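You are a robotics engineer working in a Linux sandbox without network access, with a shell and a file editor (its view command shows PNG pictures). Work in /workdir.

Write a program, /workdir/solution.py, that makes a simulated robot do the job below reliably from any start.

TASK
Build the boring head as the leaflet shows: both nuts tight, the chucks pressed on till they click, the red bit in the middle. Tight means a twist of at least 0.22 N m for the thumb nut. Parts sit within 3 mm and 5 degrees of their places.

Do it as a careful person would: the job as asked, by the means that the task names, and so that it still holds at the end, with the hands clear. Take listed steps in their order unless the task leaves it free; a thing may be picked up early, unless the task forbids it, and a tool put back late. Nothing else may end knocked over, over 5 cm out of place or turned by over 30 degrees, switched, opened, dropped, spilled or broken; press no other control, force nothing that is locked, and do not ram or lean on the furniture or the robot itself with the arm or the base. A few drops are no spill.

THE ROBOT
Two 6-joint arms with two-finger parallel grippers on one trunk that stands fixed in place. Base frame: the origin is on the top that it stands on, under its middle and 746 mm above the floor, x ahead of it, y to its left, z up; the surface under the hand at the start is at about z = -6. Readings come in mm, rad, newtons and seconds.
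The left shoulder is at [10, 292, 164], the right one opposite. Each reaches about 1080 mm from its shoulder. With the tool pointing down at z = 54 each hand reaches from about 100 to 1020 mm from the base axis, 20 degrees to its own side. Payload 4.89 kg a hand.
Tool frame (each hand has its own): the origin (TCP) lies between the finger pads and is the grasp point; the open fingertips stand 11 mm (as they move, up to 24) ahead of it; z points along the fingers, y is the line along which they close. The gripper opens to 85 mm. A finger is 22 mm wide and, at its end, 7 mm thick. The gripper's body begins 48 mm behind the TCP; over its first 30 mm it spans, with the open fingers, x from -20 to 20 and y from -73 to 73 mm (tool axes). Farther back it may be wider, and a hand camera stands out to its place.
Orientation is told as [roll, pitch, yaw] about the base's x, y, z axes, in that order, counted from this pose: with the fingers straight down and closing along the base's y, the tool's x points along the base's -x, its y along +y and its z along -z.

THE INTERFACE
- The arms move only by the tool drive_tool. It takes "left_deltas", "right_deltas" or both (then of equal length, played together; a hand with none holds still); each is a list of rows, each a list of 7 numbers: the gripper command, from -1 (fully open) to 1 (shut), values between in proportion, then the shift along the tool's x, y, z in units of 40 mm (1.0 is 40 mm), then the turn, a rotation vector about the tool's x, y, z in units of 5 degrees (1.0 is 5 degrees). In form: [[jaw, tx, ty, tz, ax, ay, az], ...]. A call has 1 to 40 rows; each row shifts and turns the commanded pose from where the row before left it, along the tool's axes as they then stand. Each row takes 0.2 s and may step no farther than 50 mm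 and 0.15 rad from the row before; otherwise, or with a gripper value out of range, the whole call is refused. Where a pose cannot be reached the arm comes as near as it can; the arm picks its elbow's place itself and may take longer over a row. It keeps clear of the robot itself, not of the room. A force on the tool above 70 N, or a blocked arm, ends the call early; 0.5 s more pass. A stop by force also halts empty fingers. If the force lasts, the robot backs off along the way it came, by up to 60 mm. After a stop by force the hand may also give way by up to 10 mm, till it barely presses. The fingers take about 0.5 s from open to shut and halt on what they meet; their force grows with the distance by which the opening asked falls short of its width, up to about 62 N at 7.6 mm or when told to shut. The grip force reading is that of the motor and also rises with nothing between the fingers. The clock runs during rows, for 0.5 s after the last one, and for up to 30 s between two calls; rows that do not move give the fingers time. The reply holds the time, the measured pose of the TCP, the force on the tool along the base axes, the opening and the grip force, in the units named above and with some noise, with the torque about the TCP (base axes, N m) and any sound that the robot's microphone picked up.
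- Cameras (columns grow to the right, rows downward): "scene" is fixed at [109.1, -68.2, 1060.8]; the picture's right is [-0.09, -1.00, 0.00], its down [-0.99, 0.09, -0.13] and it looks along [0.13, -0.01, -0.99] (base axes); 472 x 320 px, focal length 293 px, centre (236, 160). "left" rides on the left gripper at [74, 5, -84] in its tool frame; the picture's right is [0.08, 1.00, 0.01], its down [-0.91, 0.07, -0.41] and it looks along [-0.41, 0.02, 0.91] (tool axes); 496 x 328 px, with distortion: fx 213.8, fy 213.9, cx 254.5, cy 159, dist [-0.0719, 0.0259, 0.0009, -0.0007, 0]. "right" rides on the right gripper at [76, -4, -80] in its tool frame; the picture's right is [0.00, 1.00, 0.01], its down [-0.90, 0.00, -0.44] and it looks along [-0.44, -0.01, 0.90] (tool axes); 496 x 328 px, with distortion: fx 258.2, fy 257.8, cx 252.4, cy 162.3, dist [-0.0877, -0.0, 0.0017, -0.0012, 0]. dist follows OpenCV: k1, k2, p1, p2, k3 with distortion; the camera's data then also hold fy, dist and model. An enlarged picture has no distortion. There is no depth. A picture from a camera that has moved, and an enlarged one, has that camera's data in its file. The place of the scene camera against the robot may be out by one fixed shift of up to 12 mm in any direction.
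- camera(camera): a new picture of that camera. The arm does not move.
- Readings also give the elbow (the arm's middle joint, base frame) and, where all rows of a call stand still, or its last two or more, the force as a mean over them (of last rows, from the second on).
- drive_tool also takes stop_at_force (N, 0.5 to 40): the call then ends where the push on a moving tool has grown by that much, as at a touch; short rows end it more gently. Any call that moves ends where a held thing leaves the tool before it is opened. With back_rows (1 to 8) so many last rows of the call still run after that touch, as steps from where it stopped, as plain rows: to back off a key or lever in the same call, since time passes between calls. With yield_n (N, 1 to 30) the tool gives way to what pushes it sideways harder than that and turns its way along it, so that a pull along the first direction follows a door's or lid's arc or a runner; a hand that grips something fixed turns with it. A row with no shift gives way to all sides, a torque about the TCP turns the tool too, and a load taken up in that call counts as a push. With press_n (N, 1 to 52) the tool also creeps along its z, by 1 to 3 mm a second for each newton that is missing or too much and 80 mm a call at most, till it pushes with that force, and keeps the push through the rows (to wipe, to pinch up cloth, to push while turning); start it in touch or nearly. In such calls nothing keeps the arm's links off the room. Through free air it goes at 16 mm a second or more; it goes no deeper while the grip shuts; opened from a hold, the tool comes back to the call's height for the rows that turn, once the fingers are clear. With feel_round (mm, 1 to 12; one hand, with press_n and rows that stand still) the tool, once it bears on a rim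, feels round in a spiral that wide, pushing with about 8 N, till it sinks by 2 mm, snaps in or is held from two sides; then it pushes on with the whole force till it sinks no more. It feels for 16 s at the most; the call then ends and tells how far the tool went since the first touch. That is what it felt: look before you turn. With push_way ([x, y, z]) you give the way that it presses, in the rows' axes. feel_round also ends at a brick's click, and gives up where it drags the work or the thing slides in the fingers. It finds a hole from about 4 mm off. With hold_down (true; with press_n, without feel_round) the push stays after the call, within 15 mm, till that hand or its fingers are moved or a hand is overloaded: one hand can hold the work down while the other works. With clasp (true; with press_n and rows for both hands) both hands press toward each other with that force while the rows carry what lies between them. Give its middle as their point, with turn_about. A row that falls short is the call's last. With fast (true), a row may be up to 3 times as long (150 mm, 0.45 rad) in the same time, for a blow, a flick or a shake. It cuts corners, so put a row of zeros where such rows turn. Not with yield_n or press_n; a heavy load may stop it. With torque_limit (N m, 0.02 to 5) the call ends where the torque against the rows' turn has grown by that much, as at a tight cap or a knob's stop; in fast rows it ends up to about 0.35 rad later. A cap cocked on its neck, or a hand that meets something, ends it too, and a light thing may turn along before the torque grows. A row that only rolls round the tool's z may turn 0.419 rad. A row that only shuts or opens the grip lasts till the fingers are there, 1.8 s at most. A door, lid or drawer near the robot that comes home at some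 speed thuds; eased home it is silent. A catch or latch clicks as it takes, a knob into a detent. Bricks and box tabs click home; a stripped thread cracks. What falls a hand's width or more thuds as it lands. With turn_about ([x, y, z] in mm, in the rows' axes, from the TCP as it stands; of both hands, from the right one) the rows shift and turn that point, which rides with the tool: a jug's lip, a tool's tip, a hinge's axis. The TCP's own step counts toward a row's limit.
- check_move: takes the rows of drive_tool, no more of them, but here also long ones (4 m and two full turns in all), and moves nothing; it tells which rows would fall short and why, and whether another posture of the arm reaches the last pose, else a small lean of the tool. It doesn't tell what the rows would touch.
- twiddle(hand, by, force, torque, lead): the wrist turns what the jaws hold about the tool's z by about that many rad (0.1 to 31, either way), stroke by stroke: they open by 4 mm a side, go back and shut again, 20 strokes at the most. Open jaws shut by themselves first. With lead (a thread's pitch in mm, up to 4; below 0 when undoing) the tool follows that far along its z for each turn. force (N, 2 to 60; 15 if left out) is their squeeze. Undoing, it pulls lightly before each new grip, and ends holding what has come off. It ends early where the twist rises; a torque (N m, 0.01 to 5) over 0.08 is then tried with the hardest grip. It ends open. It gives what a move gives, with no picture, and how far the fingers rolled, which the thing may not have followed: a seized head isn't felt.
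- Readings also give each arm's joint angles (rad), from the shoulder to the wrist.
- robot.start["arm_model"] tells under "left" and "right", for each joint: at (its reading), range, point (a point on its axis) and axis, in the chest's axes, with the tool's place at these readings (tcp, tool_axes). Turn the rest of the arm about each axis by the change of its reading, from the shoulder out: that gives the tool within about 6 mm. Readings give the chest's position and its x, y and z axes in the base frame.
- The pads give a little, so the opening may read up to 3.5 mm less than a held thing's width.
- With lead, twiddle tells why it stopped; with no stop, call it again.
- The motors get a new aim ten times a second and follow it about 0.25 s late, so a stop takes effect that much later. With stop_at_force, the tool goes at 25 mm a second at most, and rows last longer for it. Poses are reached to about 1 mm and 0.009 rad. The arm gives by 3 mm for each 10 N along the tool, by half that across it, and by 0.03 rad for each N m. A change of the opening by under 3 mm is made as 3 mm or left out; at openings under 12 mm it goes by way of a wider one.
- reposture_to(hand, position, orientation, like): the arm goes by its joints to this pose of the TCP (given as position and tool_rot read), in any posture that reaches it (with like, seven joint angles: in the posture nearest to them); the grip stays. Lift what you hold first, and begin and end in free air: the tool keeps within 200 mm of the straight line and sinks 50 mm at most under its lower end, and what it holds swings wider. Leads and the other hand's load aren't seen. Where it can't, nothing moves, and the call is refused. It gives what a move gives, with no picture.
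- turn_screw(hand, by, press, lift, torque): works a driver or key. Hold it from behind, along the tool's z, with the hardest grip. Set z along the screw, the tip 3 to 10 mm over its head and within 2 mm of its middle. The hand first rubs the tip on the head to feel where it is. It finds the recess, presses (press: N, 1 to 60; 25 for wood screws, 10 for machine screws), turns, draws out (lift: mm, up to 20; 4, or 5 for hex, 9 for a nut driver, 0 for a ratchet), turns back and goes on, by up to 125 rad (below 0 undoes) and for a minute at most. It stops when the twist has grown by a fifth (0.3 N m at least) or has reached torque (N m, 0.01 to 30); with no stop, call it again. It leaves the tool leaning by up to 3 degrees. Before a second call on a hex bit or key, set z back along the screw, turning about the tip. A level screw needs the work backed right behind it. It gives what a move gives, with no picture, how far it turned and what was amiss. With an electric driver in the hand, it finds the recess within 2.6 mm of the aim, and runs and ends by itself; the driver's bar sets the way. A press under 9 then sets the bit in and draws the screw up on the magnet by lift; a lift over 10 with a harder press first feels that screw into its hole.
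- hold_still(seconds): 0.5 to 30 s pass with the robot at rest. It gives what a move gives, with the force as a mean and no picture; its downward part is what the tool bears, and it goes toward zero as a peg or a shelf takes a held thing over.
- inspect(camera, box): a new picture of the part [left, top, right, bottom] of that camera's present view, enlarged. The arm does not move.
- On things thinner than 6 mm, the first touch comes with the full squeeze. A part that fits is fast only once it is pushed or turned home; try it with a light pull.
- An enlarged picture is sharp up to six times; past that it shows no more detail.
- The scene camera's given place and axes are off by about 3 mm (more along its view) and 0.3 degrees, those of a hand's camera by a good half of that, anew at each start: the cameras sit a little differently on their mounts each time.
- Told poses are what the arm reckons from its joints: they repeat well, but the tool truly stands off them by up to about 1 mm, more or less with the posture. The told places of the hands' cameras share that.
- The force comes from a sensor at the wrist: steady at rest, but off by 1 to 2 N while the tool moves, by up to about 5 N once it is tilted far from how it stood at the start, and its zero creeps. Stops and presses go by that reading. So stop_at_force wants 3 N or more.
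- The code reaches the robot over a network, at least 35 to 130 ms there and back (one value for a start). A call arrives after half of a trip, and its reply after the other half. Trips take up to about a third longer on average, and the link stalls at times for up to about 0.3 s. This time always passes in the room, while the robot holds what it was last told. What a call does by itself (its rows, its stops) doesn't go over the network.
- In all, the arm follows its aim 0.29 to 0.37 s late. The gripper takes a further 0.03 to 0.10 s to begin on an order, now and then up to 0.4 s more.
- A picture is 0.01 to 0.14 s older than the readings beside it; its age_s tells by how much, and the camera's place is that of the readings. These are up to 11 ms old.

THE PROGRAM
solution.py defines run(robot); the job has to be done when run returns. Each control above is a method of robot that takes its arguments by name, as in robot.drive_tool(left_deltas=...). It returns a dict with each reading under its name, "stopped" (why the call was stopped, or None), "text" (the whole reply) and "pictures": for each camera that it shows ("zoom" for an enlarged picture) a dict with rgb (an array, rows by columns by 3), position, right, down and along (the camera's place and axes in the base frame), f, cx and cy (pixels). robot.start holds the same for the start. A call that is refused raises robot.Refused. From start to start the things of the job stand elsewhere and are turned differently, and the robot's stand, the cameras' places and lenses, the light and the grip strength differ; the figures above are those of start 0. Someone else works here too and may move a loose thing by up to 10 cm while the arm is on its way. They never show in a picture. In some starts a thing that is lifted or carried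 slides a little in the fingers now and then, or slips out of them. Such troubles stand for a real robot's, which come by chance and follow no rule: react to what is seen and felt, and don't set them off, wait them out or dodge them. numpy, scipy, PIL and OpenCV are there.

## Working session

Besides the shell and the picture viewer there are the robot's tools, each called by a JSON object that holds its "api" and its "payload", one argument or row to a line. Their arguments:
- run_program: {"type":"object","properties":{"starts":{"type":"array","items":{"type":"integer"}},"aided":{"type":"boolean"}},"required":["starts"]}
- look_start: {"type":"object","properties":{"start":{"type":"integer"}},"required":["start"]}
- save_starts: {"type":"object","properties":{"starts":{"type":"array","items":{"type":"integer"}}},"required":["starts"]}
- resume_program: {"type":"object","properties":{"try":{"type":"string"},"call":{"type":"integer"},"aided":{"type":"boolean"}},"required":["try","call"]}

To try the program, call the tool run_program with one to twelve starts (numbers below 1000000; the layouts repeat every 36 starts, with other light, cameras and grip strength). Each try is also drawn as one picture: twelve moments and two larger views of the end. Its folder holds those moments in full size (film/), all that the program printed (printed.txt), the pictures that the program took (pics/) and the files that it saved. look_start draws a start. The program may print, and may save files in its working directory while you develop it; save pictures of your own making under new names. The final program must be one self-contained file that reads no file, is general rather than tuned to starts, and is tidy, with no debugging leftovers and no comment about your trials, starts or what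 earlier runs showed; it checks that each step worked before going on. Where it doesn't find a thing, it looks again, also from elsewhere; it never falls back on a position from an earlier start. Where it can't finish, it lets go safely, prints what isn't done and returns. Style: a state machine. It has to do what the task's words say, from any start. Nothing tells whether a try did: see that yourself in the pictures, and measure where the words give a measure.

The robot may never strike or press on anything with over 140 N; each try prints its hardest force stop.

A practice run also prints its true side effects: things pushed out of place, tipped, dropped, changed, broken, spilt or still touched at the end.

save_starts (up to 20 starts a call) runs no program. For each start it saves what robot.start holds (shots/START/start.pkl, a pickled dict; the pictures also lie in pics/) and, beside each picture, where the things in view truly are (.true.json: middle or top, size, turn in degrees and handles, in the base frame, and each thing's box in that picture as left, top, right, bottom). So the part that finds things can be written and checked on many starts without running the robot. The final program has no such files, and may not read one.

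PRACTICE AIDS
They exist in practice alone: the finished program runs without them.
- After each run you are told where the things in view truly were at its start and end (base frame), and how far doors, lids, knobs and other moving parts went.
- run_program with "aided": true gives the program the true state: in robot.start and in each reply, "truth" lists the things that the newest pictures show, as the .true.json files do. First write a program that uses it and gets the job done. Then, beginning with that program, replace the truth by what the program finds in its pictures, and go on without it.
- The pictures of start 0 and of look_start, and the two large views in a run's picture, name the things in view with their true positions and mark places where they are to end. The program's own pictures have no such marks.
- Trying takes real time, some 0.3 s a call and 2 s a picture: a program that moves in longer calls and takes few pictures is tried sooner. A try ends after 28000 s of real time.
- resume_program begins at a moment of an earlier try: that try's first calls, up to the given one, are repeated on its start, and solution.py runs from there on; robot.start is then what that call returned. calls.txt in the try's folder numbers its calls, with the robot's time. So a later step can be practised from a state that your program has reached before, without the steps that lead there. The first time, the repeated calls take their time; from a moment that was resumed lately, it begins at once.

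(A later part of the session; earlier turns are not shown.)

{"api": "run_program", "payload": {
  "starts": [100,101,102,103,104,105,106,107,108,109,110,111]
}}

```text
start 100: the program ran to its end; ended at 1639 s after 839 calls; force stops 0; side effects: none; picture: runs/029_start100/film.png
truly, at the start (base frame, mm): ball bearing middle [292.0, 178.0, 5.0], turned -22.0 degrees; geared spindle middle [456.0, 307.0, 25.0], turned -161.0 degrees; ball bearing middle [519.0, -120.0, 5.0], turned -65.0 degrees; geared spindle middle [488.0, 153.0, 29.0], turned -141.0 degrees; ball bearing middle [450.0, 340.0, 5.0], turned 172.0 degrees; geared spindle middle [94.0, 238.0, 29.0], turned -36.0 degrees; black dowel bit middle [312.0, -384.0, 36.0], turned -97.0 degrees; gear cover middle [399.0, -25.0, 13.0], turned -96.0 degrees; thick washer middle [328.0, -221.0, 27.0], turned -99.0 degrees; thick washer middle [327.0, -263.0, 27.0], turned -97.0 degrees; quick chuck middle [207.0, 159.0, 9.0], turned -66.0 degrees; quick chuck middle [204.0, -8.0, 9.0], turned -168.0 degrees; quick chuck middle [206.0, -148.0, 9.0], turned 19.0 degrees; thumb nut middle [94.0, 52.0, 7.0], turned -158.0 degrees; thumb nut middle [171.0, -106.0, 7.0], turned -49.0 degrees; head leaflet middle [662.0, -17.0, 123.0], turned -93.0 degrees
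truly, at the end (base frame, mm): geared spindle middle [312.0, 11.0, 52.0], turned -176.0 degrees; ball bearing middle [307.0, -26.0, 28.0], turned -103.0 degrees; geared spindle middle [307.0, -26.0, 52.0], turned -142.0 degrees; ball bearing middle [311.0, 12.0, 28.0], turned 106.0 degrees; black dowel bit middle [311.0, 11.0, 119.0], turned -90.0 degrees; red dowel bit middle [307.0, -26.0, 119.0], turned -90.0 degrees; black dowel bit middle [302.0, -63.0, 119.0], turned -90.0 degrees; gear cover middle [307.0, -26.0, 42.0], turned -97.0 degrees; quick chuck middle [312.0, 11.0, 83.0], turned -142.0 degrees; quick chuck middle [302.0, -63.0, 83.0], turned 46.0 degrees; quick chuck middle [307.0, -26.0, 83.0], turned -106.0 degrees; thumb nut middle [317.0, 56.0, 67.0], turned -143.0 degrees; thumb nut middle [296.0, -108.0, 67.0], turned -12.0 degrees
APPROACH: the left hand has no way to take the bearing
APPROACH: the right hand has no way to take the bearing
The bearing at -38 mm is seated.
The bearing at +0 mm is seated.
The bearing at +38 mm is seated.
The spindle at +38 mm is seated.
The spindle at +0 mm is seated.
The spindle at -38 mm is seated.
The cover at +0 mm is seated.
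The washer at -83 mm is seated.
The washer at +83 mm is seated.
The nut at -83 mm is seated.
The nut at +83 mm is seated.
The chuck at -38 mm is seated.
The chuck at +0 mm is seated.
The chuck at +38 mm is seated.
The black bit at -38 mm is seated.
The red bit at +0 mm is seated.
The black bit at +38 mm is seated.

start 101: the program ran to its end; ended at 1610 s after 732 calls; force stops 1, the hardest at 70 N; side effects: none; picture: runs/029_start101/film.png
truly, at the start (base frame, mm): ball bearing middle [165.0, 40.0, 5.0], turned -22.0 degrees; geared spindle middle [274.0, 313.0, 30.0], turned 78.0 degrees; ball bearing middle [344.0, 484.0, 5.0], turned 161.0 degrees; geared spindle middle [438.0, 289.0, 30.0], turned 65.0 degrees; ball bearing middle [139.0, 234.0, 5.0], turned -137.0 degrees; geared spindle middle [226.0, 466.0, 30.0], turned -41.0 degrees; black dowel bit middle [315.0, -205.0, 38.0], turned -94.0 degrees; red dowel bit middle [313.0, -244.0, 38.0], turned -94.0 degrees; black dowel bit middle [310.0, -283.0, 38.0], turned -94.0 degrees; gear cover middle [382.0, 66.0, 14.0], turned -96.0 degrees; thick washer middle [321.0, -113.0, 28.0], turned -94.0 degrees; thick washer middle [318.0, -157.0, 28.0], turned -94.0 degrees; quick chuck middle [423.0, -125.0, 9.0], turned 143.0 degrees; quick chuck middle [193.0, -152.0, 9.0], turned -119.0 degrees; thumb nut middle [434.0, 236.0, 7.0], turned -96.0 degrees; thumb nut middle [246.0, 373.0, 7.0], turned -104.0 degrees
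truly, at the end (base frame, mm): ball bearing middle [285.0, 116.0, 29.0], turned 162.0 degrees; geared spindle middle [283.0, 77.0, 55.0], turned 43.0 degrees; black dowel bit middle [281.0, 38.0, 124.0], turned -67.0 degrees; red dowel bit middle [284.0, 77.0, 124.0], turned -7.0 degrees; black dowel bit middle [285.0, 116.0, 124.0], turned 6.0 degrees; gear cover middle [283.0, 77.0, 43.0], turned -93.0 degrees; thick washer middle [278.0, -8.0, 60.0], turned -111.0 degrees; thick washer middle [289.0, 163.0, 60.0], turned -111.0 degrees; quick chuck middle [281.0, 38.0, 87.0], turned -49.0 degrees; quick chuck middle [283.0, 77.0, 87.0], turned 110.0 degrees; quick chuck middle [286.0, 116.0, 87.0], turned -87.0 degrees; thumb nut middle [278.0, -9.0, 70.0], turned -161.0 degrees; thumb nut middle [289.0, 163.0, 70.0], turned -166.0 degrees
The bearing at -39 mm is seated.
The bearing at +0 mm is seated.
The bearing at +39 mm is seated.
The spindle at +39 mm is seated.
The spindle at +0 mm is seated.
The spindle at -39 mm is seated.
The cover at +0 mm is seated.
The washer at -86 mm is seated.
The washer at +86 mm is seated.
The nut at -86 mm is seated.
The nut at +86 mm is seated.
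The chuck at -39 mm is seated.
The chuck at +0 mm is seated.
The chuck at +39 mm is seated.
The black bit at -39 mm is seated.
The red bit at +0 mm is seated.
The black bit at +39 mm is seated.

start 102: the program ran to its end; ended at 1997 s after 893 calls; force stops 0; side effects: none; picture: runs/029_start102/film.png
truly, at the start (base frame, mm): ball bearing middle [154.0, -133.0, 5.0], turned -118.0 degrees; geared spindle middle [450.0, 170.0, 16.0], turned -102.0 degrees; ball bearing middle [462.0, 140.0, 5.0], turned -173.0 degrees; geared spindle middle [156.0, 197.0, 32.0], turned 22.0 degrees; ball bearing middle [235.0, 307.0, 5.0], turned -53.0 degrees; geared spindle middle [423.0, 265.0, 28.0], turned -172.0 degrees; black dowel bit middle [301.0, -286.0, 40.0], turned -94.0 degrees; red dowel bit middle [298.0, -329.0, 40.0], turned -94.0 degrees; black dowel bit middle [295.0, -372.0, 40.0], turned -94.0 degrees; gear cover middle [403.0, -54.0, 15.0], turned -74.0 degrees; thick washer middle [311.0, -183.0, 30.0], turned -97.0 degrees; thick washer middle [305.0, -233.0, 30.0], turned -94.0 degrees; quick chuck middle [450.0, -212.0, 9.0], turned 67.0 degrees; quick chuck middle [202.0, 352.0, 9.0], turned 167.0 degrees; quick chuck middle [442.0, -282.0, 9.0], turned 6.0 degrees; thumb nut middle [190.0, 39.0, 7.0], turned -161.0 degrees
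truly, at the end (base frame, mm): geared spindle middle [273.0, -2.0, 59.0], turned -28.0 degrees; ball bearing middle [276.0, 41.0, 31.0], turned 167.0 degrees; ball bearing middle [269.0, -45.0, 31.0], turned -87.0 degrees; geared spindle middle [270.0, -45.0, 59.0], turned 121.0 degrees; black dowel bit middle [270.0, -45.0, 135.0], turned -83.0 degrees; red dowel bit middle [273.0, -2.0, 135.0], turned -84.0 degrees; black dowel bit middle [277.0, 41.0, 135.0], turned -69.0 degrees; gear cover middle [273.0, -2.0, 47.0], turned -95.0 degrees; thick washer middle [266.0, -96.0, 65.0], turned -102.0 degrees; thick washer middle [280.0, 92.0, 65.0], turned -47.0 degrees; quick chuck middle [273.0, -2.0, 94.0], turned -56.0 degrees; quick chuck middle [270.0, -45.0, 94.0], turned 92.0 degrees; quick chuck middle [276.0, 41.0, 94.0], turned -100.0 degrees; thumb nut middle [266.0, -97.0, 76.0], turned -171.0 degrees; thumb nut middle [280.0, 92.0, 76.0], turned 17.0 degrees
The bearing at -43 mm is seated.
The bearing at +0 mm is seated.
The bearing at +43 mm is seated.
The spindle at +43 mm is seated.
The spindle at +0 mm is seated.
The spindle at -43 mm is seated.
The cover at +0 mm is seated.
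The washer at -95 mm is seated.
The washer at +95 mm is seated.
The nut at -95 mm is seated.
The nut at +95 mm is seated.
The chuck at -43 mm is seated.
PICK: the chuck has slipped from the fingers
The chuck at +0 mm is seated.
The chuck at +43 mm is seated.
The black bit at -43 mm is seated.
The red bit at +0 mm is seated.
The black bit at +43 mm is seated.

start 103: the program ran to its end; ended at 1469 s after 676 calls; force stops 0; side effects: none; picture: runs/029_start103/film.png
truly, at the start (base frame, mm): ball bearing middle [448.0, 382.0, 3.0], turned 37.0 degrees; geared spindle middle [122.0, 162.0, 30.0], turned -7.0 degrees; ball bearing middle [160.0, -114.0, 3.0], turned 72.0 degrees; geared spindle middle [393.0, 410.0, 26.0], turned 47.0 degrees; ball bearing middle [202.0, 177.0, 3.0], turned -98.0 degrees; geared spindle middle [130.0, 26.0, 30.0], turned 84.0 degrees; black dowel bit middle [315.0, -338.0, 38.0], turned -90.0 degrees; red dowel bit middle [315.0, -296.0, 38.0], turned -90.0 degrees; black dowel bit middle [315.0, -254.0, 38.0], turned -90.0 degrees; gear cover middle [386.0, 20.0, 13.0], turned 92.0 degrees; thick washer middle [314.0, -159.0, 27.0], turned -92.0 degrees; thick washer middle [315.0, -202.0, 27.0], turned -90.0 degrees; quick chuck middle [372.0, 299.0, 8.0], turned -49.0 degrees; quick chuck middle [441.0, -105.0, 8.0], turned -124.0 degrees; quick chuck middle [435.0, 252.0, 8.0], turned -150.0 degrees; thumb nut middle [63.0, -131.0, 6.0], turned -36.0 degrees
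truly, at the end (base frame, mm): ball bearing middle [266.0, 68.0, 29.0], turned -53.0 degrees; geared spindle middle [266.0, -16.0, 56.0], turned -11.0 degrees; black dowel bit middle [266.0, 68.0, 130.0], turned 0.0 degrees; red dowel bit middle [265.0, 26.0, 130.0], turned -15.0 degrees; black dowel bit middle [266.0, -16.0, 130.0], turned -15.0 degrees; gear cover middle [266.0, 26.0, 44.0], turned 90.0 degrees; quick chuck middle [266.0, -16.0, 90.0], turned 75.0 degrees; quick chuck middle [266.0, 26.0, 90.0], turned 69.0 degrees; quick chuck middle [266.0, 68.0, 90.0], turned 66.0 degrees; thumb nut middle [265.0, -66.0, 72.0], turned -67.0 degrees; thumb nut middle [265.0, 119.0, 72.0], turned -128.0 degrees
The bearing at -42 mm is seated.
The bearing at +0 mm is seated.
The bearing at +42 mm is seated.
The spindle at +42 mm is seated.
The spindle at +0 mm is seated.
The spindle at -42 mm is seated.
The cover at +0 mm is seated.
The washer at -92 mm is seated.
The washer at +92 mm is seated.
The nut at -92 mm is seated.
The nut at +92 mm is seated.
The chuck at -42 mm is seated.
The chuck at +0 mm is seated.
The chuck at +42 mm is seated.
The black bit at -42 mm is seated.
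The red bit at +0 mm is seated.
The black bit at +42 mm is seated.

start 104: the program ran to its end; ended at 1487 s after 741 calls; force stops 0; side effects: none; picture: runs/029_start104/film.png
truly, at the start (base frame, mm): ball bearing middle [232.0, 58.0, -3.0], turned 171.0 degrees; geared spindle middle [238.0, 332.0, 25.0], turned 173.0 degrees; ball bearing middle [29.0, 72.0, -3.0], turned -175.0 degrees; geared spindle middle [175.0, -28.0, 25.0], turned -19.0 degrees; gear cover middle [460.0, -108.0, 7.0], turned 79.0 degrees; quick chuck middle [116.0, -161.0, 2.0], turned 26.0 degrees; quick chuck middle [372.0, -287.0, 2.0], turned 116.0 degrees; quick chuck middle [353.0, -119.0, 2.0], turned -67.0 degrees; thumb nut middle [381.0, -59.0, -1.0], turned 74.0 degrees; thumb nut middle [113.0, -10.0, -1.0], turned -65.0 degrees; head leaflet middle [652.0, -126.0, 124.0], turned -101.0 degrees
truly, at the end (base frame, mm): red dowel bit middle [286.0, -53.0, 127.0], turned -19.0 degrees; black dowel bit middle [293.0, -12.0, 127.0], turned -95.0 degrees; gear cover middle [286.0, -54.0, 39.0], turned 80.0 degrees; thick washer middle [270.0, -146.0, 57.0], turned -99.0 degrees; quick chuck middle [286.0, -54.0, 86.0], turned 148.0 degrees; quick chuck middle [294.0, -12.0, 86.0], turned -109.0 degrees; quick chuck middle [279.0, -96.0, 86.0], turned 105.0 degrees; thumb nut middle [269.0, -146.0, 68.0], turned -85.0 degrees; thumb nut middle [302.0, 39.0, 68.0], turned 107.0 degrees
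The bearing at -43 mm is seated.
The bearing at +0 mm is seated.
The bearing at +43 mm is seated.
The spindle at +43 mm is seated.
The spindle at +0 mm is seated.
The spindle at -43 mm is seated.
The cover at +0 mm is seated.
The washer at -94 mm is seated.
The washer at +94 mm is seated.
The nut at -94 mm is seated.
The nut at +94 mm is seated.
The chuck at -43 mm is seated.
The chuck at +0 mm is seated.
The chuck at +43 mm is seated.
The black bit at -43 mm is seated.
The red bit at +0 mm is seated.
The black bit at +43 mm is seated.

start 105: the program ran to its end; ended at 1754 s after 866 calls; force stops 0; side effects: none; picture: runs/029_start105/film.png
truly, at the start (base frame, mm): ball bearing middle [425.0, -67.0, 3.0], turned 80.0 degrees; geared spindle middle [313.0, 542.0, 28.0], turned -27.0 degrees; ball bearing middle [173.0, 330.0, 3.0], turned 92.0 degrees; geared spindle middle [170.0, 161.0, 28.0], turned 75.0 degrees; ball bearing middle [171.0, -14.0, 3.0], turned 5.0 degrees; geared spindle middle [153.0, 243.0, 28.0], turned 50.0 degrees; black dowel bit middle [331.0, -268.0, 35.0], turned -89.0 degrees; red dowel bit middle [331.0, -229.0, 35.0], turned -89.0 degrees; gear cover middle [467.0, 116.0, 12.0], turned -101.0 degrees; thick washer middle [328.0, -100.0, 25.0], turned -89.0 degrees; thick washer middle [336.0, -139.0, 26.0], turned -85.0 degrees; quick chuck middle [176.0, 76.0, 7.0], turned 55.0 degrees; quick chuck middle [246.0, -59.0, 7.0], turned -174.0 degrees; quick chuck middle [466.0, 305.0, 7.0], turned 106.0 degrees; thumb nut middle [132.0, -58.0, 5.0], turned 2.0 degrees; head leaflet middle [648.0, 28.0, 121.0], turned -87.0 degrees
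truly, at the end (base frame, mm): ball bearing middle [275.0, 90.0, 27.0], turned 122.0 degrees; geared spindle middle [275.0, 50.0, 53.0], turned -128.0 degrees; black dowel bit middle [274.0, 128.0, 122.0], turned 170.0 degrees; red dowel bit middle [275.0, 90.0, 122.0], turned -13.0 degrees; black dowel bit middle [275.0, 51.0, 122.0], turned -88.0 degrees; gear cover middle [275.0, 89.0, 41.0], turned -89.0 degrees; thick washer middle [276.0, 3.0, 58.0], turned 114.0 degrees; thick washer middle [274.0, 177.0, 58.0], turned -38.0 degrees; quick chuck middle [275.0, 50.0, 85.0], turned 100.0 degrees; quick chuck middle [275.0, 90.0, 85.0], turned -170.0 degrees; quick chuck middle [274.0, 129.0, 85.0], turned -104.0 degrees; thumb nut middle [276.0, 3.0, 68.0], turned -108.0 degrees; thumb nut middle [273.0, 176.0, 68.0], turned -180.0 degrees
The bearing at -40 mm is seated.
The bearing at +0 mm is seated.
The bearing at +40 mm is seated.
The spindle at +40 mm is seated.
The spindle at +0 mm is seated.
The spindle at -40 mm is seated.
The cover at +0 mm is seated.
The washer at -87 mm is seated.
The washer at +87 mm is seated.
The nut at -87 mm is seated.
The nut at +87 mm is seated.
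LAY_DOWN: the chuck has slipped from the fingers
PICK: the chuck has slipped from the fingers
The chuck at -40 mm is seated.
The chuck at +0 mm is seated.
The chuck at +40 mm is seated.
The black bit at -40 mm is seated.
The red bit at +0 mm is seated.
INSERT: the black bit has slipped from the fingers
The black bit at +40 mm is seated.

start 106: the program ran to its end; ended at 1832 s after 791 calls; force stops 1, the hardest at 97 N; side effects: none; picture: runs/029_start106/film.png
truly, at the start (base frame, mm): ball bearing middle [96.0, 36.0, 2.0], turned -81.0 degrees; geared spindle middle [184.0, 83.0, 28.0], turned 103.0 degrees; ball bearing middle [452.0, 241.0, 2.0], turned -4.0 degrees; geared spindle middle [185.0, 302.0, 28.0], turned -32.0 degrees; ball bearing middle [366.0, -137.0, 2.0], turned -17.0 degrees; geared spindle middle [145.0, -161.0, 28.0], turned -104.0 degrees; black dowel bit middle [349.0, -381.0, 36.0], turned -91.0 degrees; black dowel bit middle [348.0, -422.0, 36.0], turned -91.0 degrees; gear cover middle [454.0, -7.0, 11.0], turned -76.0 degrees; quick chuck middle [243.0, -186.0, 6.0], turned -96.0 degrees; quick chuck middle [515.0, -239.0, 6.0], turned 168.0 degrees; quick chuck middle [301.0, 74.0, 6.0], turned -178.0 degrees; thumb nut middle [429.0, -193.0, 4.0], turned -144.0 degrees; thumb nut middle [111.0, 183.0, 4.0], turned -89.0 degrees; head leaflet middle [642.0, 22.0, 130.0], turned -94.0 degrees
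truly, at the end (base frame, mm): ball bearing middle [306.0, -59.0, 27.0], turned -88.0 degrees; black dowel bit middle [304.0, -141.0, 127.0], turned -3.0 degrees; red dowel bit middle [304.0, -99.0, 127.0], turned 43.0 degrees; black dowel bit middle [306.0, -58.0, 127.0], turned 13.0 degrees; gear cover middle [304.0, -100.0, 42.0], turned -91.0 degrees; thick washer middle [302.0, -191.0, 60.0], turned -62.0 degrees; quick chuck middle [305.0, -100.0, 88.0], turned 125.0 degrees; quick chuck middle [306.0, -59.0, 88.0], turned -23.0 degrees; quick chuck middle [304.0, -141.0, 88.0], turned 73.0 degrees; thumb nut middle [303.0, -191.0, 70.0], turned 139.0 degrees; thumb nut middle [307.0, -9.0, 70.0], turned -173.0 degrees
The bearing at -41 mm is seated.
The bearing at +0 mm is seated.
The bearing at +41 mm is seated.
The spindle at +41 mm is seated.
The spindle at +0 mm is seated.
The spindle at -41 mm is seated.
The cover at +0 mm is seated.
The washer at -91 mm is seated.
The washer at +91 mm is seated.
The nut at -91 mm is seated.
The nut at +91 mm is seated.
The chuck at -41 mm is seated.
The chuck at +0 mm is seated.
PICK: the chuck has slipped from the fingers
The chuck at +41 mm is seated.
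The black bit at -41 mm is seated.
The red bit at +0 mm is seated.
The black bit at +41 mm is seated.

start 107: the program ran to its end; ended at 1134 s after 445 calls; force stops 0; side effects: none; picture: runs/029_start107/film.png
truly, at the start (base frame, mm): ball bearing middle [208.0, -18.0, -3.0], turned -124.0 degrees; geared spindle middle [475.0, 220.0, 21.0], turned 92.0 degrees; geared spindle middle [72.0, -66.0, 21.0], turned -167.0 degrees; ball bearing middle [161.0, -157.0, -3.0], turned -27.0 degrees; geared spindle middle [203.0, 195.0, 21.0], turned 134.0 degrees; black dowel bit middle [295.0, -455.0, 29.0], turned -94.0 degrees; red dowel bit middle [292.0, -493.0, 29.0], turned -94.0 degrees; black dowel bit middle [290.0, -531.0, 29.0], turned -94.0 degrees; gear cover middle [394.0, -135.0, 6.0], turned 76.0 degrees; thick washer middle [301.0, -364.0, 19.0], turned -94.0 degrees; thick washer middle [298.0, -407.0, 19.0], turned -94.0 degrees; quick chuck middle [131.0, -230.0, 1.0], turned 37.0 degrees; quick chuck middle [232.0, -338.0, 1.0], turned 154.0 degrees; quick chuck middle [211.0, -408.0, 1.0], turned -111.0 degrees; thumb nut middle [373.0, 257.0, -1.0], turned 2.0 degrees; thumb nut middle [253.0, 115.0, -1.0], turned -149.0 degrees
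truly, at the end (base frame, mm): ball bearing middle [261.0, -211.0, 20.0], turned -173.0 degrees; geared spindle middle [475.0, 220.0, 21.0], turned 92.0 degrees; geared spindle middle [72.0, -66.0, 21.0], turned -167.0 degrees; ball bearing middle [258.0, -213.0, 32.0], turned 146.0 degrees; geared spindle middle [203.0, 195.0, 21.0], turned 134.0 degrees; black dowel bit middle [295.0, -455.0, 29.0], turned -94.0 degrees; black dowel bit middle [290.0, -531.0, 29.0], turned -94.0 degrees; gear cover middle [394.0, -135.0, 6.0], turned 76.0 degrees; thick washer middle [301.0, -364.0, 19.0], turned -94.0 degrees; thick washer middle [298.0, -407.0, 19.0], turned -94.0 degrees; quick chuck middle [131.0, -230.0, 1.0], turned 37.0 degrees; quick chuck middle [232.0, -338.0, 1.0], turned 154.0 degrees; quick chuck middle [211.0, -408.0, 1.0], turned -111.0 degrees; thumb nut middle [373.0, 257.0, -1.0], turned 2.0 degrees; thumb nut middle [253.0, 115.0, -1.0], turned -149.0 degrees
FASTEN: the left hand did not get where it was sent (out of reach)
FASTEN: the left hand did not get where it was sent (out of reach)
INSERT: the bearing stands 10.5 mm over its seat
INSERT: the bearing stands 9.2 mm over its seat
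INSERT: the bearing stands 10.7 mm over its seat
INSERT: the bearing stands 9.8 mm over its seat
INSERT: the bearing stands 10.7 mm over its seat
INSERT: the bearing stands 9.4 mm over its seat
INSERT: the bearing stands 10.6 mm over its seat
INSERT: the bearing stands 9.6 mm over its seat
INSERT: the bearing stands 9.8 mm over its seat
INSERT: the bearing stands 8.7 mm over its seat
INSERT: the bearing stands 10.7 mm over its seat
Not done: the bearing at -38 mm along the housing.
Not done: the bearing at +0 mm along the housing.
Not done: the bearing at +38 mm along the housing.
Not done: the spindle at +38 mm along the housing.
Not done: the spindle at +0 mm along the housing.
Not done: the spindle at -38 mm along the housing.
Not done: the cover at +0 mm along the housing.
Not done: the washer at -84 mm along the housing.
Not done: the washer at +84 mm along the housing.
Not done: the nut at -84 mm along the housing.
Not done: the nut at +84 mm along the housing.
Not done: the chuck at -38 mm along the housing.
Not done: the chuck at +0 mm along the housing.
Not done: the chuck at +38 mm along the housing.
Not done: the black bit at -38 mm along the housing.
Not done: the red bit at +0 mm along the housing.
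Not done: the black bit at +38 mm along the housing.

start 108: the program ran to its end; ended at 1634 s after 768 calls; force stops 1, the hardest at 70 N; side effects: none; picture: runs/029_start108/film.png
truly, at the start (base frame, mm): ball bearing middle [461.0, 129.0, -1.0], turned -87.0 degrees; geared spindle middle [256.0, 110.0, 24.0], turned 139.0 degrees; ball bearing middle [353.0, -212.0, -1.0], turned 156.0 degrees; geared spindle middle [388.0, -1.0, 24.0], turned -2.0 degrees; ball bearing middle [383.0, 301.0, -1.0], turned -122.0 degrees; geared spindle middle [437.0, -196.0, 24.0], turned 36.0 degrees; gear cover middle [490.0, -6.0, 8.0], turned 77.0 degrees; thick washer middle [297.0, -291.0, 21.0], turned -100.0 degrees; thick washer middle [289.0, -333.0, 21.0], turned -100.0 degrees; quick chuck middle [143.0, -160.0, 3.0], turned -123.0 degrees; quick chuck middle [180.0, -86.0, 3.0], turned -108.0 degrees; quick chuck middle [359.0, -312.0, 3.0], turned -71.0 degrees; thumb nut middle [190.0, 21.0, 1.0], turned -137.0 degrees; thumb nut middle [217.0, -252.0, 1.0], turned -1.0 degrees; head leaflet middle [625.0, -177.0, 137.0], turned -99.0 degrees
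truly, at the end (base frame, mm): ball bearing middle [283.0, -95.0, 22.0], turned -143.0 degrees; geared spindle middle [289.0, -58.0, 47.0], turned -21.0 degrees; geared spindle middle [276.0, -132.0, 47.0], turned 46.0 degrees; black dowel bit middle [276.0, -132.0, 114.0], turned -96.0 degrees; red dowel bit middle [283.0, -95.0, 114.0], turned -96.0 degrees; black dowel bit middle [290.0, -57.0, 114.0], turned -99.0 degrees; gear cover middle [282.0, -95.0, 36.0], turned 79.0 degrees; quick chuck middle [283.0, -95.0, 78.0], turned 57.0 degrees; quick chuck middle [276.0, -132.0, 78.0], turned 146.0 degrees; quick chuck middle [289.0, -58.0, 78.0], turned 93.0 degrees; thumb nut middle [267.0, -178.0, 62.0], turned 67.0 degrees; thumb nut middle [297.0, -13.0, 62.0], turned -61.0 degrees
The bearing at -38 mm is seated.
The bearing at +0 mm is seated.
The bearing at +38 mm is seated.
The spindle at +38 mm is seated.
The spindle at +0 mm is seated.
The spindle at -38 mm is seated.
PICK: the cover has slipped from the fingers
The cover at +0 mm is seated.
The washer at -84 mm is seated.
The washer at +84 mm is seated.
The nut at -84 mm is seated.
The nut at +84 mm is seated.
The chuck at -38 mm is seated.
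The chuck at +0 mm is seated.
The chuck at +38 mm is seated.
The black bit at -38 mm is seated.
The red bit at +0 mm is seated.
The black bit at +38 mm is seated.

start 109: the program ran to its end; ended at 1695 s after 818 calls; force stops 0; side effects: none; picture: runs/029_start109/film.png
truly, at the start (base frame, mm): ball bearing middle [415.0, -121.0, 4.0], turned -107.0 degrees; geared spindle middle [153.0, 254.0, 31.0], turned 16.0 degrees; ball bearing middle [106.0, 295.0, 4.0], turned 0.0 degrees; geared spindle middle [359.0, 293.0, 15.0], turned 78.0 degrees; ball bearing middle [259.0, 457.0, 4.0], turned 41.0 degrees; geared spindle middle [187.0, -34.0, 31.0], turned -25.0 degrees; black dowel bit middle [369.0, -263.0, 39.0], turned -79.0 degrees; red dowel bit middle [386.0, -348.0, 39.0], turned -79.0 degrees; black dowel bit middle [378.0, -305.0, 39.0], turned -79.0 degrees; gear cover middle [394.0, 44.0, 14.0], turned 82.0 degrees; thick washer middle [353.0, -167.0, 28.0], turned -72.0 degrees; thick washer middle [359.0, -210.0, 29.0], turned -79.0 degrees; quick chuck middle [274.0, -233.0, 8.0], turned 82.0 degrees; quick chuck middle [176.0, -275.0, 8.0], turned -150.0 degrees; quick chuck middle [510.0, -218.0, 8.0], turned -142.0 degrees; thumb nut middle [140.0, 189.0, 6.0], turned -156.0 degrees
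truly, at the end (base frame, mm): ball bearing middle [265.0, 3.0, 30.0], turned -126.0 degrees; geared spindle middle [274.0, -40.0, 58.0], turned 68.0 degrees; black dowel bit middle [274.0, -41.0, 134.0], turned -68.0 degrees; red dowel bit middle [265.0, 2.0, 134.0], turned -67.0 degrees; black dowel bit middle [257.0, 45.0, 134.0], turned 23.0 degrees; gear cover middle [266.0, 2.0, 46.0], turned 101.0 degrees; thick washer middle [284.0, -91.0, 64.0], turned 111.0 degrees; quick chuck middle [274.0, -40.0, 93.0], turned -70.0 degrees; quick chuck middle [265.0, 3.0, 93.0], turned -101.0 degrees; quick chuck middle [257.0, 45.0, 93.0], turned 163.0 degrees; thumb nut middle [284.0, -91.0, 75.0], turned -64.0 degrees; thumb nut middle [246.0, 95.0, 75.0], turned -131.0 degrees
The bearing at -43 mm is seated.
The bearing at +0 mm is seated.
The bearing at +43 mm is seated.
The spindle at +43 mm is seated.
The spindle at +0 mm is seated.
The spindle at -43 mm is seated.
The cover at +0 mm is seated.
The washer at -95 mm is seated.
The washer at +95 mm is seated.
The nut at -95 mm is seated.
The nut at +95 mm is seated.
The chuck at -43 mm is seated.
LAY_DOWN: the chuck has slipped from the fingers
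The chuck at +0 mm is seated.
The chuck at +43 mm is seated.
The black bit at -43 mm is seated.
The red bit at +0 mm is seated.
The black bit at +43 mm is seated.

start 110: the program ran to its end; ended at 1368 s after 698 calls; force stops 0; side effects: none; picture: runs/029_start110/film.png
truly, at the start (base frame, mm): ball bearing middle [225.0, 50.0, -2.0], turned 20.0 degrees; geared spindle middle [492.0, 395.0, 22.0], turned 82.0 degrees; ball bearing middle [416.0, -88.0, -2.0], turned -43.0 degrees; geared spindle middle [110.0, 131.0, 22.0], turned 152.0 degrees; ball bearing middle [417.0, 413.0, -2.0], turned 137.0 degrees; geared spindle middle [125.0, 201.0, 22.0], turned -87.0 degrees; gear cover middle [523.0, 152.0, 7.0], turned 59.0 degrees; quick chuck middle [230.0, 196.0, 2.0], turned 167.0 degrees; quick chuck middle [399.0, 47.0, 2.0], turned -6.0 degrees; quick chuck middle [490.0, -152.0, 2.0], turned -67.0 degrees; thumb nut middle [245.0, 273.0, 0.0], turned -67.0 degrees; thumb nut middle [399.0, -23.0, 0.0], turned -154.0 degrees; head leaflet middle [674.0, -67.0, 116.0], turned -102.0 degrees
truly, at the end (base frame, mm): geared spindle middle [307.0, -20.0, 46.0], turned -25.0 degrees; ball bearing middle [319.0, 54.0, 21.0], turned -8.0 degrees; ball bearing middle [307.0, -21.0, 21.0], turned 126.0 degrees; black dowel bit middle [306.0, -20.0, 113.0], turned -33.0 degrees; red dowel bit middle [313.0, 17.0, 113.0], turned -18.0 degrees; black dowel bit middle [319.0, 54.0, 113.0], turned -20.0 degrees; gear cover middle [313.0, 17.0, 35.0], turned 81.0 degrees; quick chuck middle [319.0, 54.0, 77.0], turned -144.0 degrees; quick chuck middle [307.0, -20.0, 77.0], turned -68.0 degrees; quick chuck middle [313.0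, 17.0, 77.0], turned 88.0 degrees; thumb nut middle [326.0, 99.0, 61.0], turned 74.0 degrees; thumb nut middle [299.0, -65.0, 61.0], turned 4.0 degrees
The bearing at -38 mm is seated.
The bearing at +0 mm is seated.
The bearing at +38 mm is seated.
The spindle at +38 mm is seated.
The spindle at +0 mm is seated.
The spindle at -38 mm is seated.
The cover at +0 mm is seated.
The washer at -83 mm is seated.
The washer at +83 mm is seated.
The nut at -83 mm is seated.
The nut at +83 mm is seated.
The chuck at -38 mm is seated.
The chuck at +0 mm is seated.
The chuck at +38 mm is seated.
The black bit at -38 mm is seated.
The red bit at +0 mm is seated.
The black bit at +38 mm is seated.

start 111: the program ran to its end; ended at 1765 s after 789 calls; force stops 0; side effects: none; picture: runs/029_start111/film.png
truly, at the start (base frame, mm): ball bearing middle [119.0, -40.0, 1.0], turned 82.0 degrees; geared spindle middle [119.0, 140.0, 25.0], turned -59.0 degrees; ball bearing middle [495.0, 78.0, 1.0], turned -82.0 degrees; geared spindle middle [511.0, 203.0, 25.0], turned -1.0 degrees; ball bearing middle [192.0, 102.0, 1.0], turned 140.0 degrees; geared spindle middle [200.0, 162.0, 25.0], turned -16.0 degrees; gear cover middle [443.0, -168.0, 10.0], turned -116.0 degrees; thick washer middle [353.0, -190.0, 23.0], turned -97.0 degrees; thick washer middle [348.0, -229.0, 23.0], turned -95.0 degrees; quick chuck middle [208.0, -157.0, 5.0], turned 143.0 degrees; quick chuck middle [273.0, -139.0, 5.0], turned 131.0 degrees; quick chuck middle [380.0, -508.0, 5.0], turned 167.0 degrees; thumb nut middle [121.0, 57.0, 3.0], turned 129.0 degrees; thumb nut middle [196.0, -63.0, 3.0], turned 147.0 degrees; head leaflet middle [642.0, -62.0, 138.0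], turned -93.0 degrees
truly, at the end (base frame, mm): ball bearing middle [316.0, -31.0, 24.0], turned -133.0 degrees; geared spindle middle [316.0, -31.0, 49.0], turned -16.0 degrees; black dowel bit middle [323.0, 45.0, 116.0], turned 3.0 degrees; red dowel bit middle [320.0, 7.0, 116.0], turned -86.0 degrees; black dowel bit middle [317.0, -31.0, 116.0], turned -25.0 degrees; gear cover middle [319.0, 6.0, 38.0], turned -95.0 degrees; quick chuck middle [320.0, 7.0, 80.0], turned 122.0 degrees; quick chuck middle [316.0, -31.0, 80.0], turned 153.0 degrees; quick chuck middle [323.0, 44.0, 80.0], turned 167.0 degrees; thumb nut middle [327.0, 90.0, 64.0], turned -111.0 degrees; thumb nut middle [312.0, -77.0, 64.0], turned -76.0 degrees
The bearing at -38 mm is seated.
The bearing at +0 mm is seated.
The bearing at +38 mm is seated.
The spindle at +38 mm is seated.
The spindle at +0 mm is seated.
The spindle at -38 mm is seated.
The cover at +0 mm is seated.
The washer at -83 mm is seated.
The washer at +83 mm is seated.
The nut at -83 mm is seated.
The nut at +83 mm is seated.
The chuck at -38 mm is seated.
The chuck at +0 mm is seated.
The chuck at +38 mm is seated.
The black bit at -38 mm is seated.
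The red bit at +0 mm is seated.
The black bit at +38 mm is seated.
```

```bash
cd /workdir && ls runs/029_start107 && grep -n "out of reach" runs/029_start107/calls.txt | cut -c1-400 | head; sed -n 1,3p runs/029_start107/calls.txt | cut -c1-300
```

```text
calls.txt
film
film.png
pics
printed.txt
solution.py
1 0.1 s camera
2 0.2 s camera
3 2.1 s drive_tool
```

```bash
cd /workdir && cat src/25_robot.py src/40_arm.py
```

```text
# ---------------------------------------------------------------- the robot's shape

UPPER_ARM, FOREARM, WRIST_ASIDE, WRIST_LINK, TOOL_LENGTH = 425.0, 392.0, 133.9, 100.0, 242.0
JOINT_LOW = np.array([-2.85, -1.55, 0.25, -1.05, 0.3, -2.95])
JOINT_HIGH = np.array([2.85, 1.85, 2.74, 4.65, 2.8, 2.95])
WIDE_OPEN = 85.0
TRUNK = [Body(Pose(), [tube(114, -12, 20), tube(100, 20, 80), box(180, 66, 76, 130, -21, -5)]),
         Body(Pose([10, 0, 120], turn(Y, -20 * DEG)), [box(60, 44, 0, 700)]),
         *(Body(Pose([60, y, 0]), [tube(150, -12, 20), tube(130, 20, 100), tube(124, 100, 240)]) for y in (-420, 420))]
FOOT_PLATES = [Body(Pose([60, y, 0]), [box(200, 200, -12, 0)]) for y in (-420, 420)]


def fingertip(opening):
    """How far the fingertips stand ahead of the TCP."""
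    return float(np.interp(opening, [0, 10, 25, 40, 55, 70, 85], [23.8, 24, 23.8, 22.3, 19.9, 16, 10.7]))


def finger_solids(opening):
    """The fingers in the tool's frame: the four solids of their ends first, then links and palm."""
    tip, inner, outer = fingertip(opening), opening / 2, 63 + opening / 8.5
    pieces = [(22, inner, inner + 7, tip - 6, tip), (22, inner, inner + 13, tip - 38, tip - 6),
              (38, inner + 2, inner + 34, tip - 62, tip - 38), (40, inner + 2, outer, -85, tip - 62)]
    return [box(width, y1 - y0, z0, z1, 0, side * (y0 + y1) / 2)
            for width, y0, y1, z0, z1 in pieces for side in (-1, 1)] + [box(40, 80, -85, -48)]


def link_body(start, end, radius):
    return Body(Pose(start, swing(Z, end - start)), [tube(2 * radius, 0, round(norm(end - start)))])


class Linkage:
    """The kinematics of the arm on one side: 1 is left, -1 is right."""

    def __init__(self, side):
        self.side, self.shoulder = side, np.array([60.0, 420.0 * side, 164.0])

    def plane(self, q1):
        """The level directions along the arm and toward the side on which its wrist sits."""
        c, s = np.cos(q1), np.sin(q1)
        return np.array([c, -self.side * s, 0]), np.array([-s, -self.side * c, 0])

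    def chain(self, q):
        ahead, aside = self.plane(q[0])
        upper, fore, link = (ahead * np.sin(a) + Z * np.cos(a) for a in np.cumsum([q[1], q[2], np.pi / 2 - q[3]]))
        elbow = self.shoulder + UPPER_ARM * upper
        return aside, elbow, elbow + FOREARM * fore, link

    def tool_at(self, q):
        aside, _, wrist, link = self.chain(q)
        z = self.side * cross(link, aside) * np.sin(q[4]) + aside * np.cos(q[4])
        x = turn(z, -self.side * q[5]) @ -link
        return Pose(wrist + WRIST_ASIDE * aside + WRIST_LINK * link + TOOL_LENGTH * z, np.c_[x, cross(z, x), z])

    def links(self, q):
        """Start, end and radius of each link, from the shoulder out."""
        aside, elbow, wrist, link = self.chain(q)
        second = wrist + WRIST_ASIDE * aside
        return [(self.shoulder, self.shoulder + 212 * aside, 64),
                (self.shoulder + 138 * aside, elbow + 138 * aside, 58),
                (elbow - 50 * aside, elbow + 212 * aside, 64),
                (elbow, wrist, 48),
                (wrist - 60 * aside, second, 42),
                (second - 60 * link, second + WRIST_LINK * link, 42)]

    def joints(self, pose, leeway=0.0):
        """The joint angles for a pose of the tool, or None where it is out of reach."""
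        d = pose.p - TOOL_LENGTH * pose.z - self.shoulder
        if norm(d[:2]) < WRIST_ASIDE + 40:
            return None
        q1 = wrap(-self.side * heading(d) - np.arcsin(WRIST_ASIDE / norm(d[:2])))
        ahead, aside = self.plane(q1)
        link = self.side * unit(cross(aside, pose.z))
        out, up = (d - WRIST_LINK * link) @ ahead, (d - WRIST_LINK * link)[2]
        q3 = np.arccos(np.clip((out ** 2 + up ** 2 - UPPER_ARM ** 2 - FOREARM ** 2) / (2 * UPPER_ARM * FOREARM), -1, 1))
        q2 = np.arctan2(out, up) - np.arctan2(FOREARM * np.sin(q3), UPPER_ARM + FOREARM * np.cos(q3))
        q4 = q2 + q3 + np.arctan2(link[2], link @ ahead)
        q6 = -self.side * np.arctan2(link @ pose.R[:, 1], -link @ pose.R[:, 0])
        q = np.array([q1, q2, q3, q4, angle_between(pose.z, aside), q6])
        return q if np.all((JOINT_LOW - leeway < q) & (q < JOINT_HIGH + leeway)) else None


# ---------------------------------------------------------------- the arms

ROW_SHIFT, GENTLE_SHIFT, ROW_TWIST, ROWS_PER_CALL = 40.0, 25.0, 0.14, 40


class Setback(Exception):
    """A move or a step did not go as planned."""


class Load(NamedTuple):
    """A held part, its pose in the tool's frame and its width between the pads."""
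    part: Thing
    hold: Pose
    width: float

    def tool_for(self, pose):
        return pose * self.hold.inv()


class Arm(Linkage):
    """An arm with its hand and camera.

    mount corrects the camera's told place (shift and turn in the tool's axes), and offset
    brings the arm's told positions into line with the other arm's at the housing.
    """

    def __init__(self, robot, name, side):
        super().__init__(side)
        self.robot, self.name, self.load, self.other = robot, name, None, None
        self.mount, self.offset, self.calibrated, self.clicked = np.zeros(6), np.zeros(3), False, False
        self.note(robot.start)
        self.asked = min(self.opening, WIDE_OPEN)
        self.optics = robot.camera(camera=name)["pictures"][name]
        self.lens = self.pose.inv() * camera_pose(self.optics)

    def note(self, reply):
        self.pose = Pose(reply[f"{self.name}_position"] + self.offset, tool_axes(*reply[f"{self.name}_tool_rot"][::-1]))
        self.q = np.delete(reply[f"{self.name}_joint angles"], 2)
        self.opening = reply[f"{self.name}_opening"]
        self.stopped = reply["stopped"] or ""
        self.clicked |= "heard: snap" in reply["text"]
        if self.load:
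            part = self.load.part
            part.pose = self.pose * self.load.hold
            if self.opening < self.load.width - 4.5:
                self.load = None
                raise Setback(f"the {part.kind.name} has slipped from the fingers")

    def rows(self, poses):
        steps = [a.inv() * b for a, b in zip([self.pose] + poses, poses)]
        return [np.r_[1 - 2 * self.asked / WIDE_OPEN, s.p / 40, rotvec(s.R) / (5 * DEG)].tolist() for s in steps]

    def can_follow(self, poses):
        poses = poses[::-(len(poses) // ROWS_PER_CALL + 1)][::-1]
        return "every row is in reach" in self.robot.check_move(**{f"{self.name}_deltas": self.rows(poses)})["text"]

    def drive(self, poses, **options):
        rows = self.rows(poses)
        for first in range(0, len(rows), ROWS_PER_CALL):
            self.note(self.robot.drive_tool(**{f"{self.name}_deltas": rows[first:first + ROWS_PER_CALL]}, **options))
            if self.stopped:
                break

    def follow(self, poses, opening=None):
        """Goes through free air and comes to rest at the last pose."""
        self.asked = self.asked if opening is None else opening
        self.drive(poses + poses[-1:])
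        if self.stopped or norm(self.pose.p - poses[-1].p) > 25:
            raise Setback(f"the {self.name} hand did not get where it was sent ({self.stopped or 'out of reach'})")

    def move(self, goal):
        self.follow(self.pose.steps_to(goal, GENTLE_SHIFT, ROW_TWIST))

    def rise(self, height):
        self.move(self.pose.shifted(height * Z))

    def feel(self, goal, force=4.0, step=2.0):
        """Goes slowly toward the goal; tells whether it touched something on the way."""
        self.drive(self.pose.steps_to(goal, step, ROW_TWIST), stop_at_force=force)
        return bool(self.stopped)

    def press(self, force, poses=None, feel_round=0):
        """Pushes straight down; the hand gives way to the sides, or else feels around for a hole."""
        options = {"feel_round": feel_round} if feel_round else {"yield_n": 2}
        self.drive(poses or 12 * [self.pose], press_n=force, push_way=(-Z @ self.pose.R).tolist(), **options)

    def grip(self, opening):
        self.asked, self.load = opening, None
        self.drive([self.pose])

    def twiddle(self, by, lead, **options):
        self.note(self.robot.twiddle(hand=self.name, by=by, lead=lead, **options))
        self.asked = self.opening

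    @lru_cache(None)
    def hand(self, opening):
        """The solids of the hand in the tool's frame."""
        x, y, z = self.lens.p
        return tuple(finger_solids(opening) + [tube(84, -285, -78), box(34, 50, -115, -68, -39),
                                               box(38, 36, z - 30, z + 6, x + 4, y), box(x, 30, z - 40, z - 5, x / 2)])

    @lru_cache(None)
    def hand_points(self, opening):
        """Points on the hand, and for each a 0 if it lies on the fingers' ends, else a 1."""
        ends = np.vstack([s.surface(4) for s in self.hand(opening)[:4]])
        rest = np.vstack([s.surface(11) for s in self.hand(opening)[4:]])
        return np.vstack([ends, rest]), np.r_[np.zeros(len(ends)), np.ones(len(rest))]

    def bodies(self, pose=None, margin=0):
        """The links and the hand, as they stand or as they would with the tool at a pose."""
        links = self.links(self.joints(pose) if pose else self.q)
        hand = Body(pose or self.pose, self.hand(round(self.opening)))
        return [link_body(start, end, radius + margin) for start, end, radius in links] + [hand]

    def picture(self, frame):
        reply = self.robot.inspect(camera=self.name, box=[int(round(edge)) for edge in frame])
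        fingers = Body(self.pose, finger_solids(self.load.width if self.load else self.opening))
        blockers = [fingers] + TRUNK + FOOT_PLATES + self.bodies()[:2] + self.other.bodies()
        return View(reply["pictures"]["zoom"], self, blockers)

    def look(self, point, radius):
        """An enlarged picture of what lies within the radius of a point."""
        optics, local = self.optics, (self.pose * self.lens).into(point)
        size = np.array(optics["rgb"].shape[1::-1])
        ray = local[:2] / local[2]
        middle = [optics["cx"], optics["cy"]] + optics["f"] * ray * (1 + optics["dist"][0] * ray @ ray)
        half = size * np.clip(radius * optics["f"] * np.hypot(1, norm(ray)) / local[2] / size[1], 1 / 12, 1 / 2)
        middle = np.clip(middle, half, size - half)
        return self.picture([*(middle - half), *(middle + half)])

    def look_around(self):
        """Four enlarged pictures that cover what the camera sees ahead of the fingers."""
        size = np.tile(self.optics["rgb"].shape[1::-1], 2)
        return [self.picture(size * [x, y, x + 0.45, y + 0.42]) for x in (0.08, 0.47) for y in (0.0, 0.32)]
```

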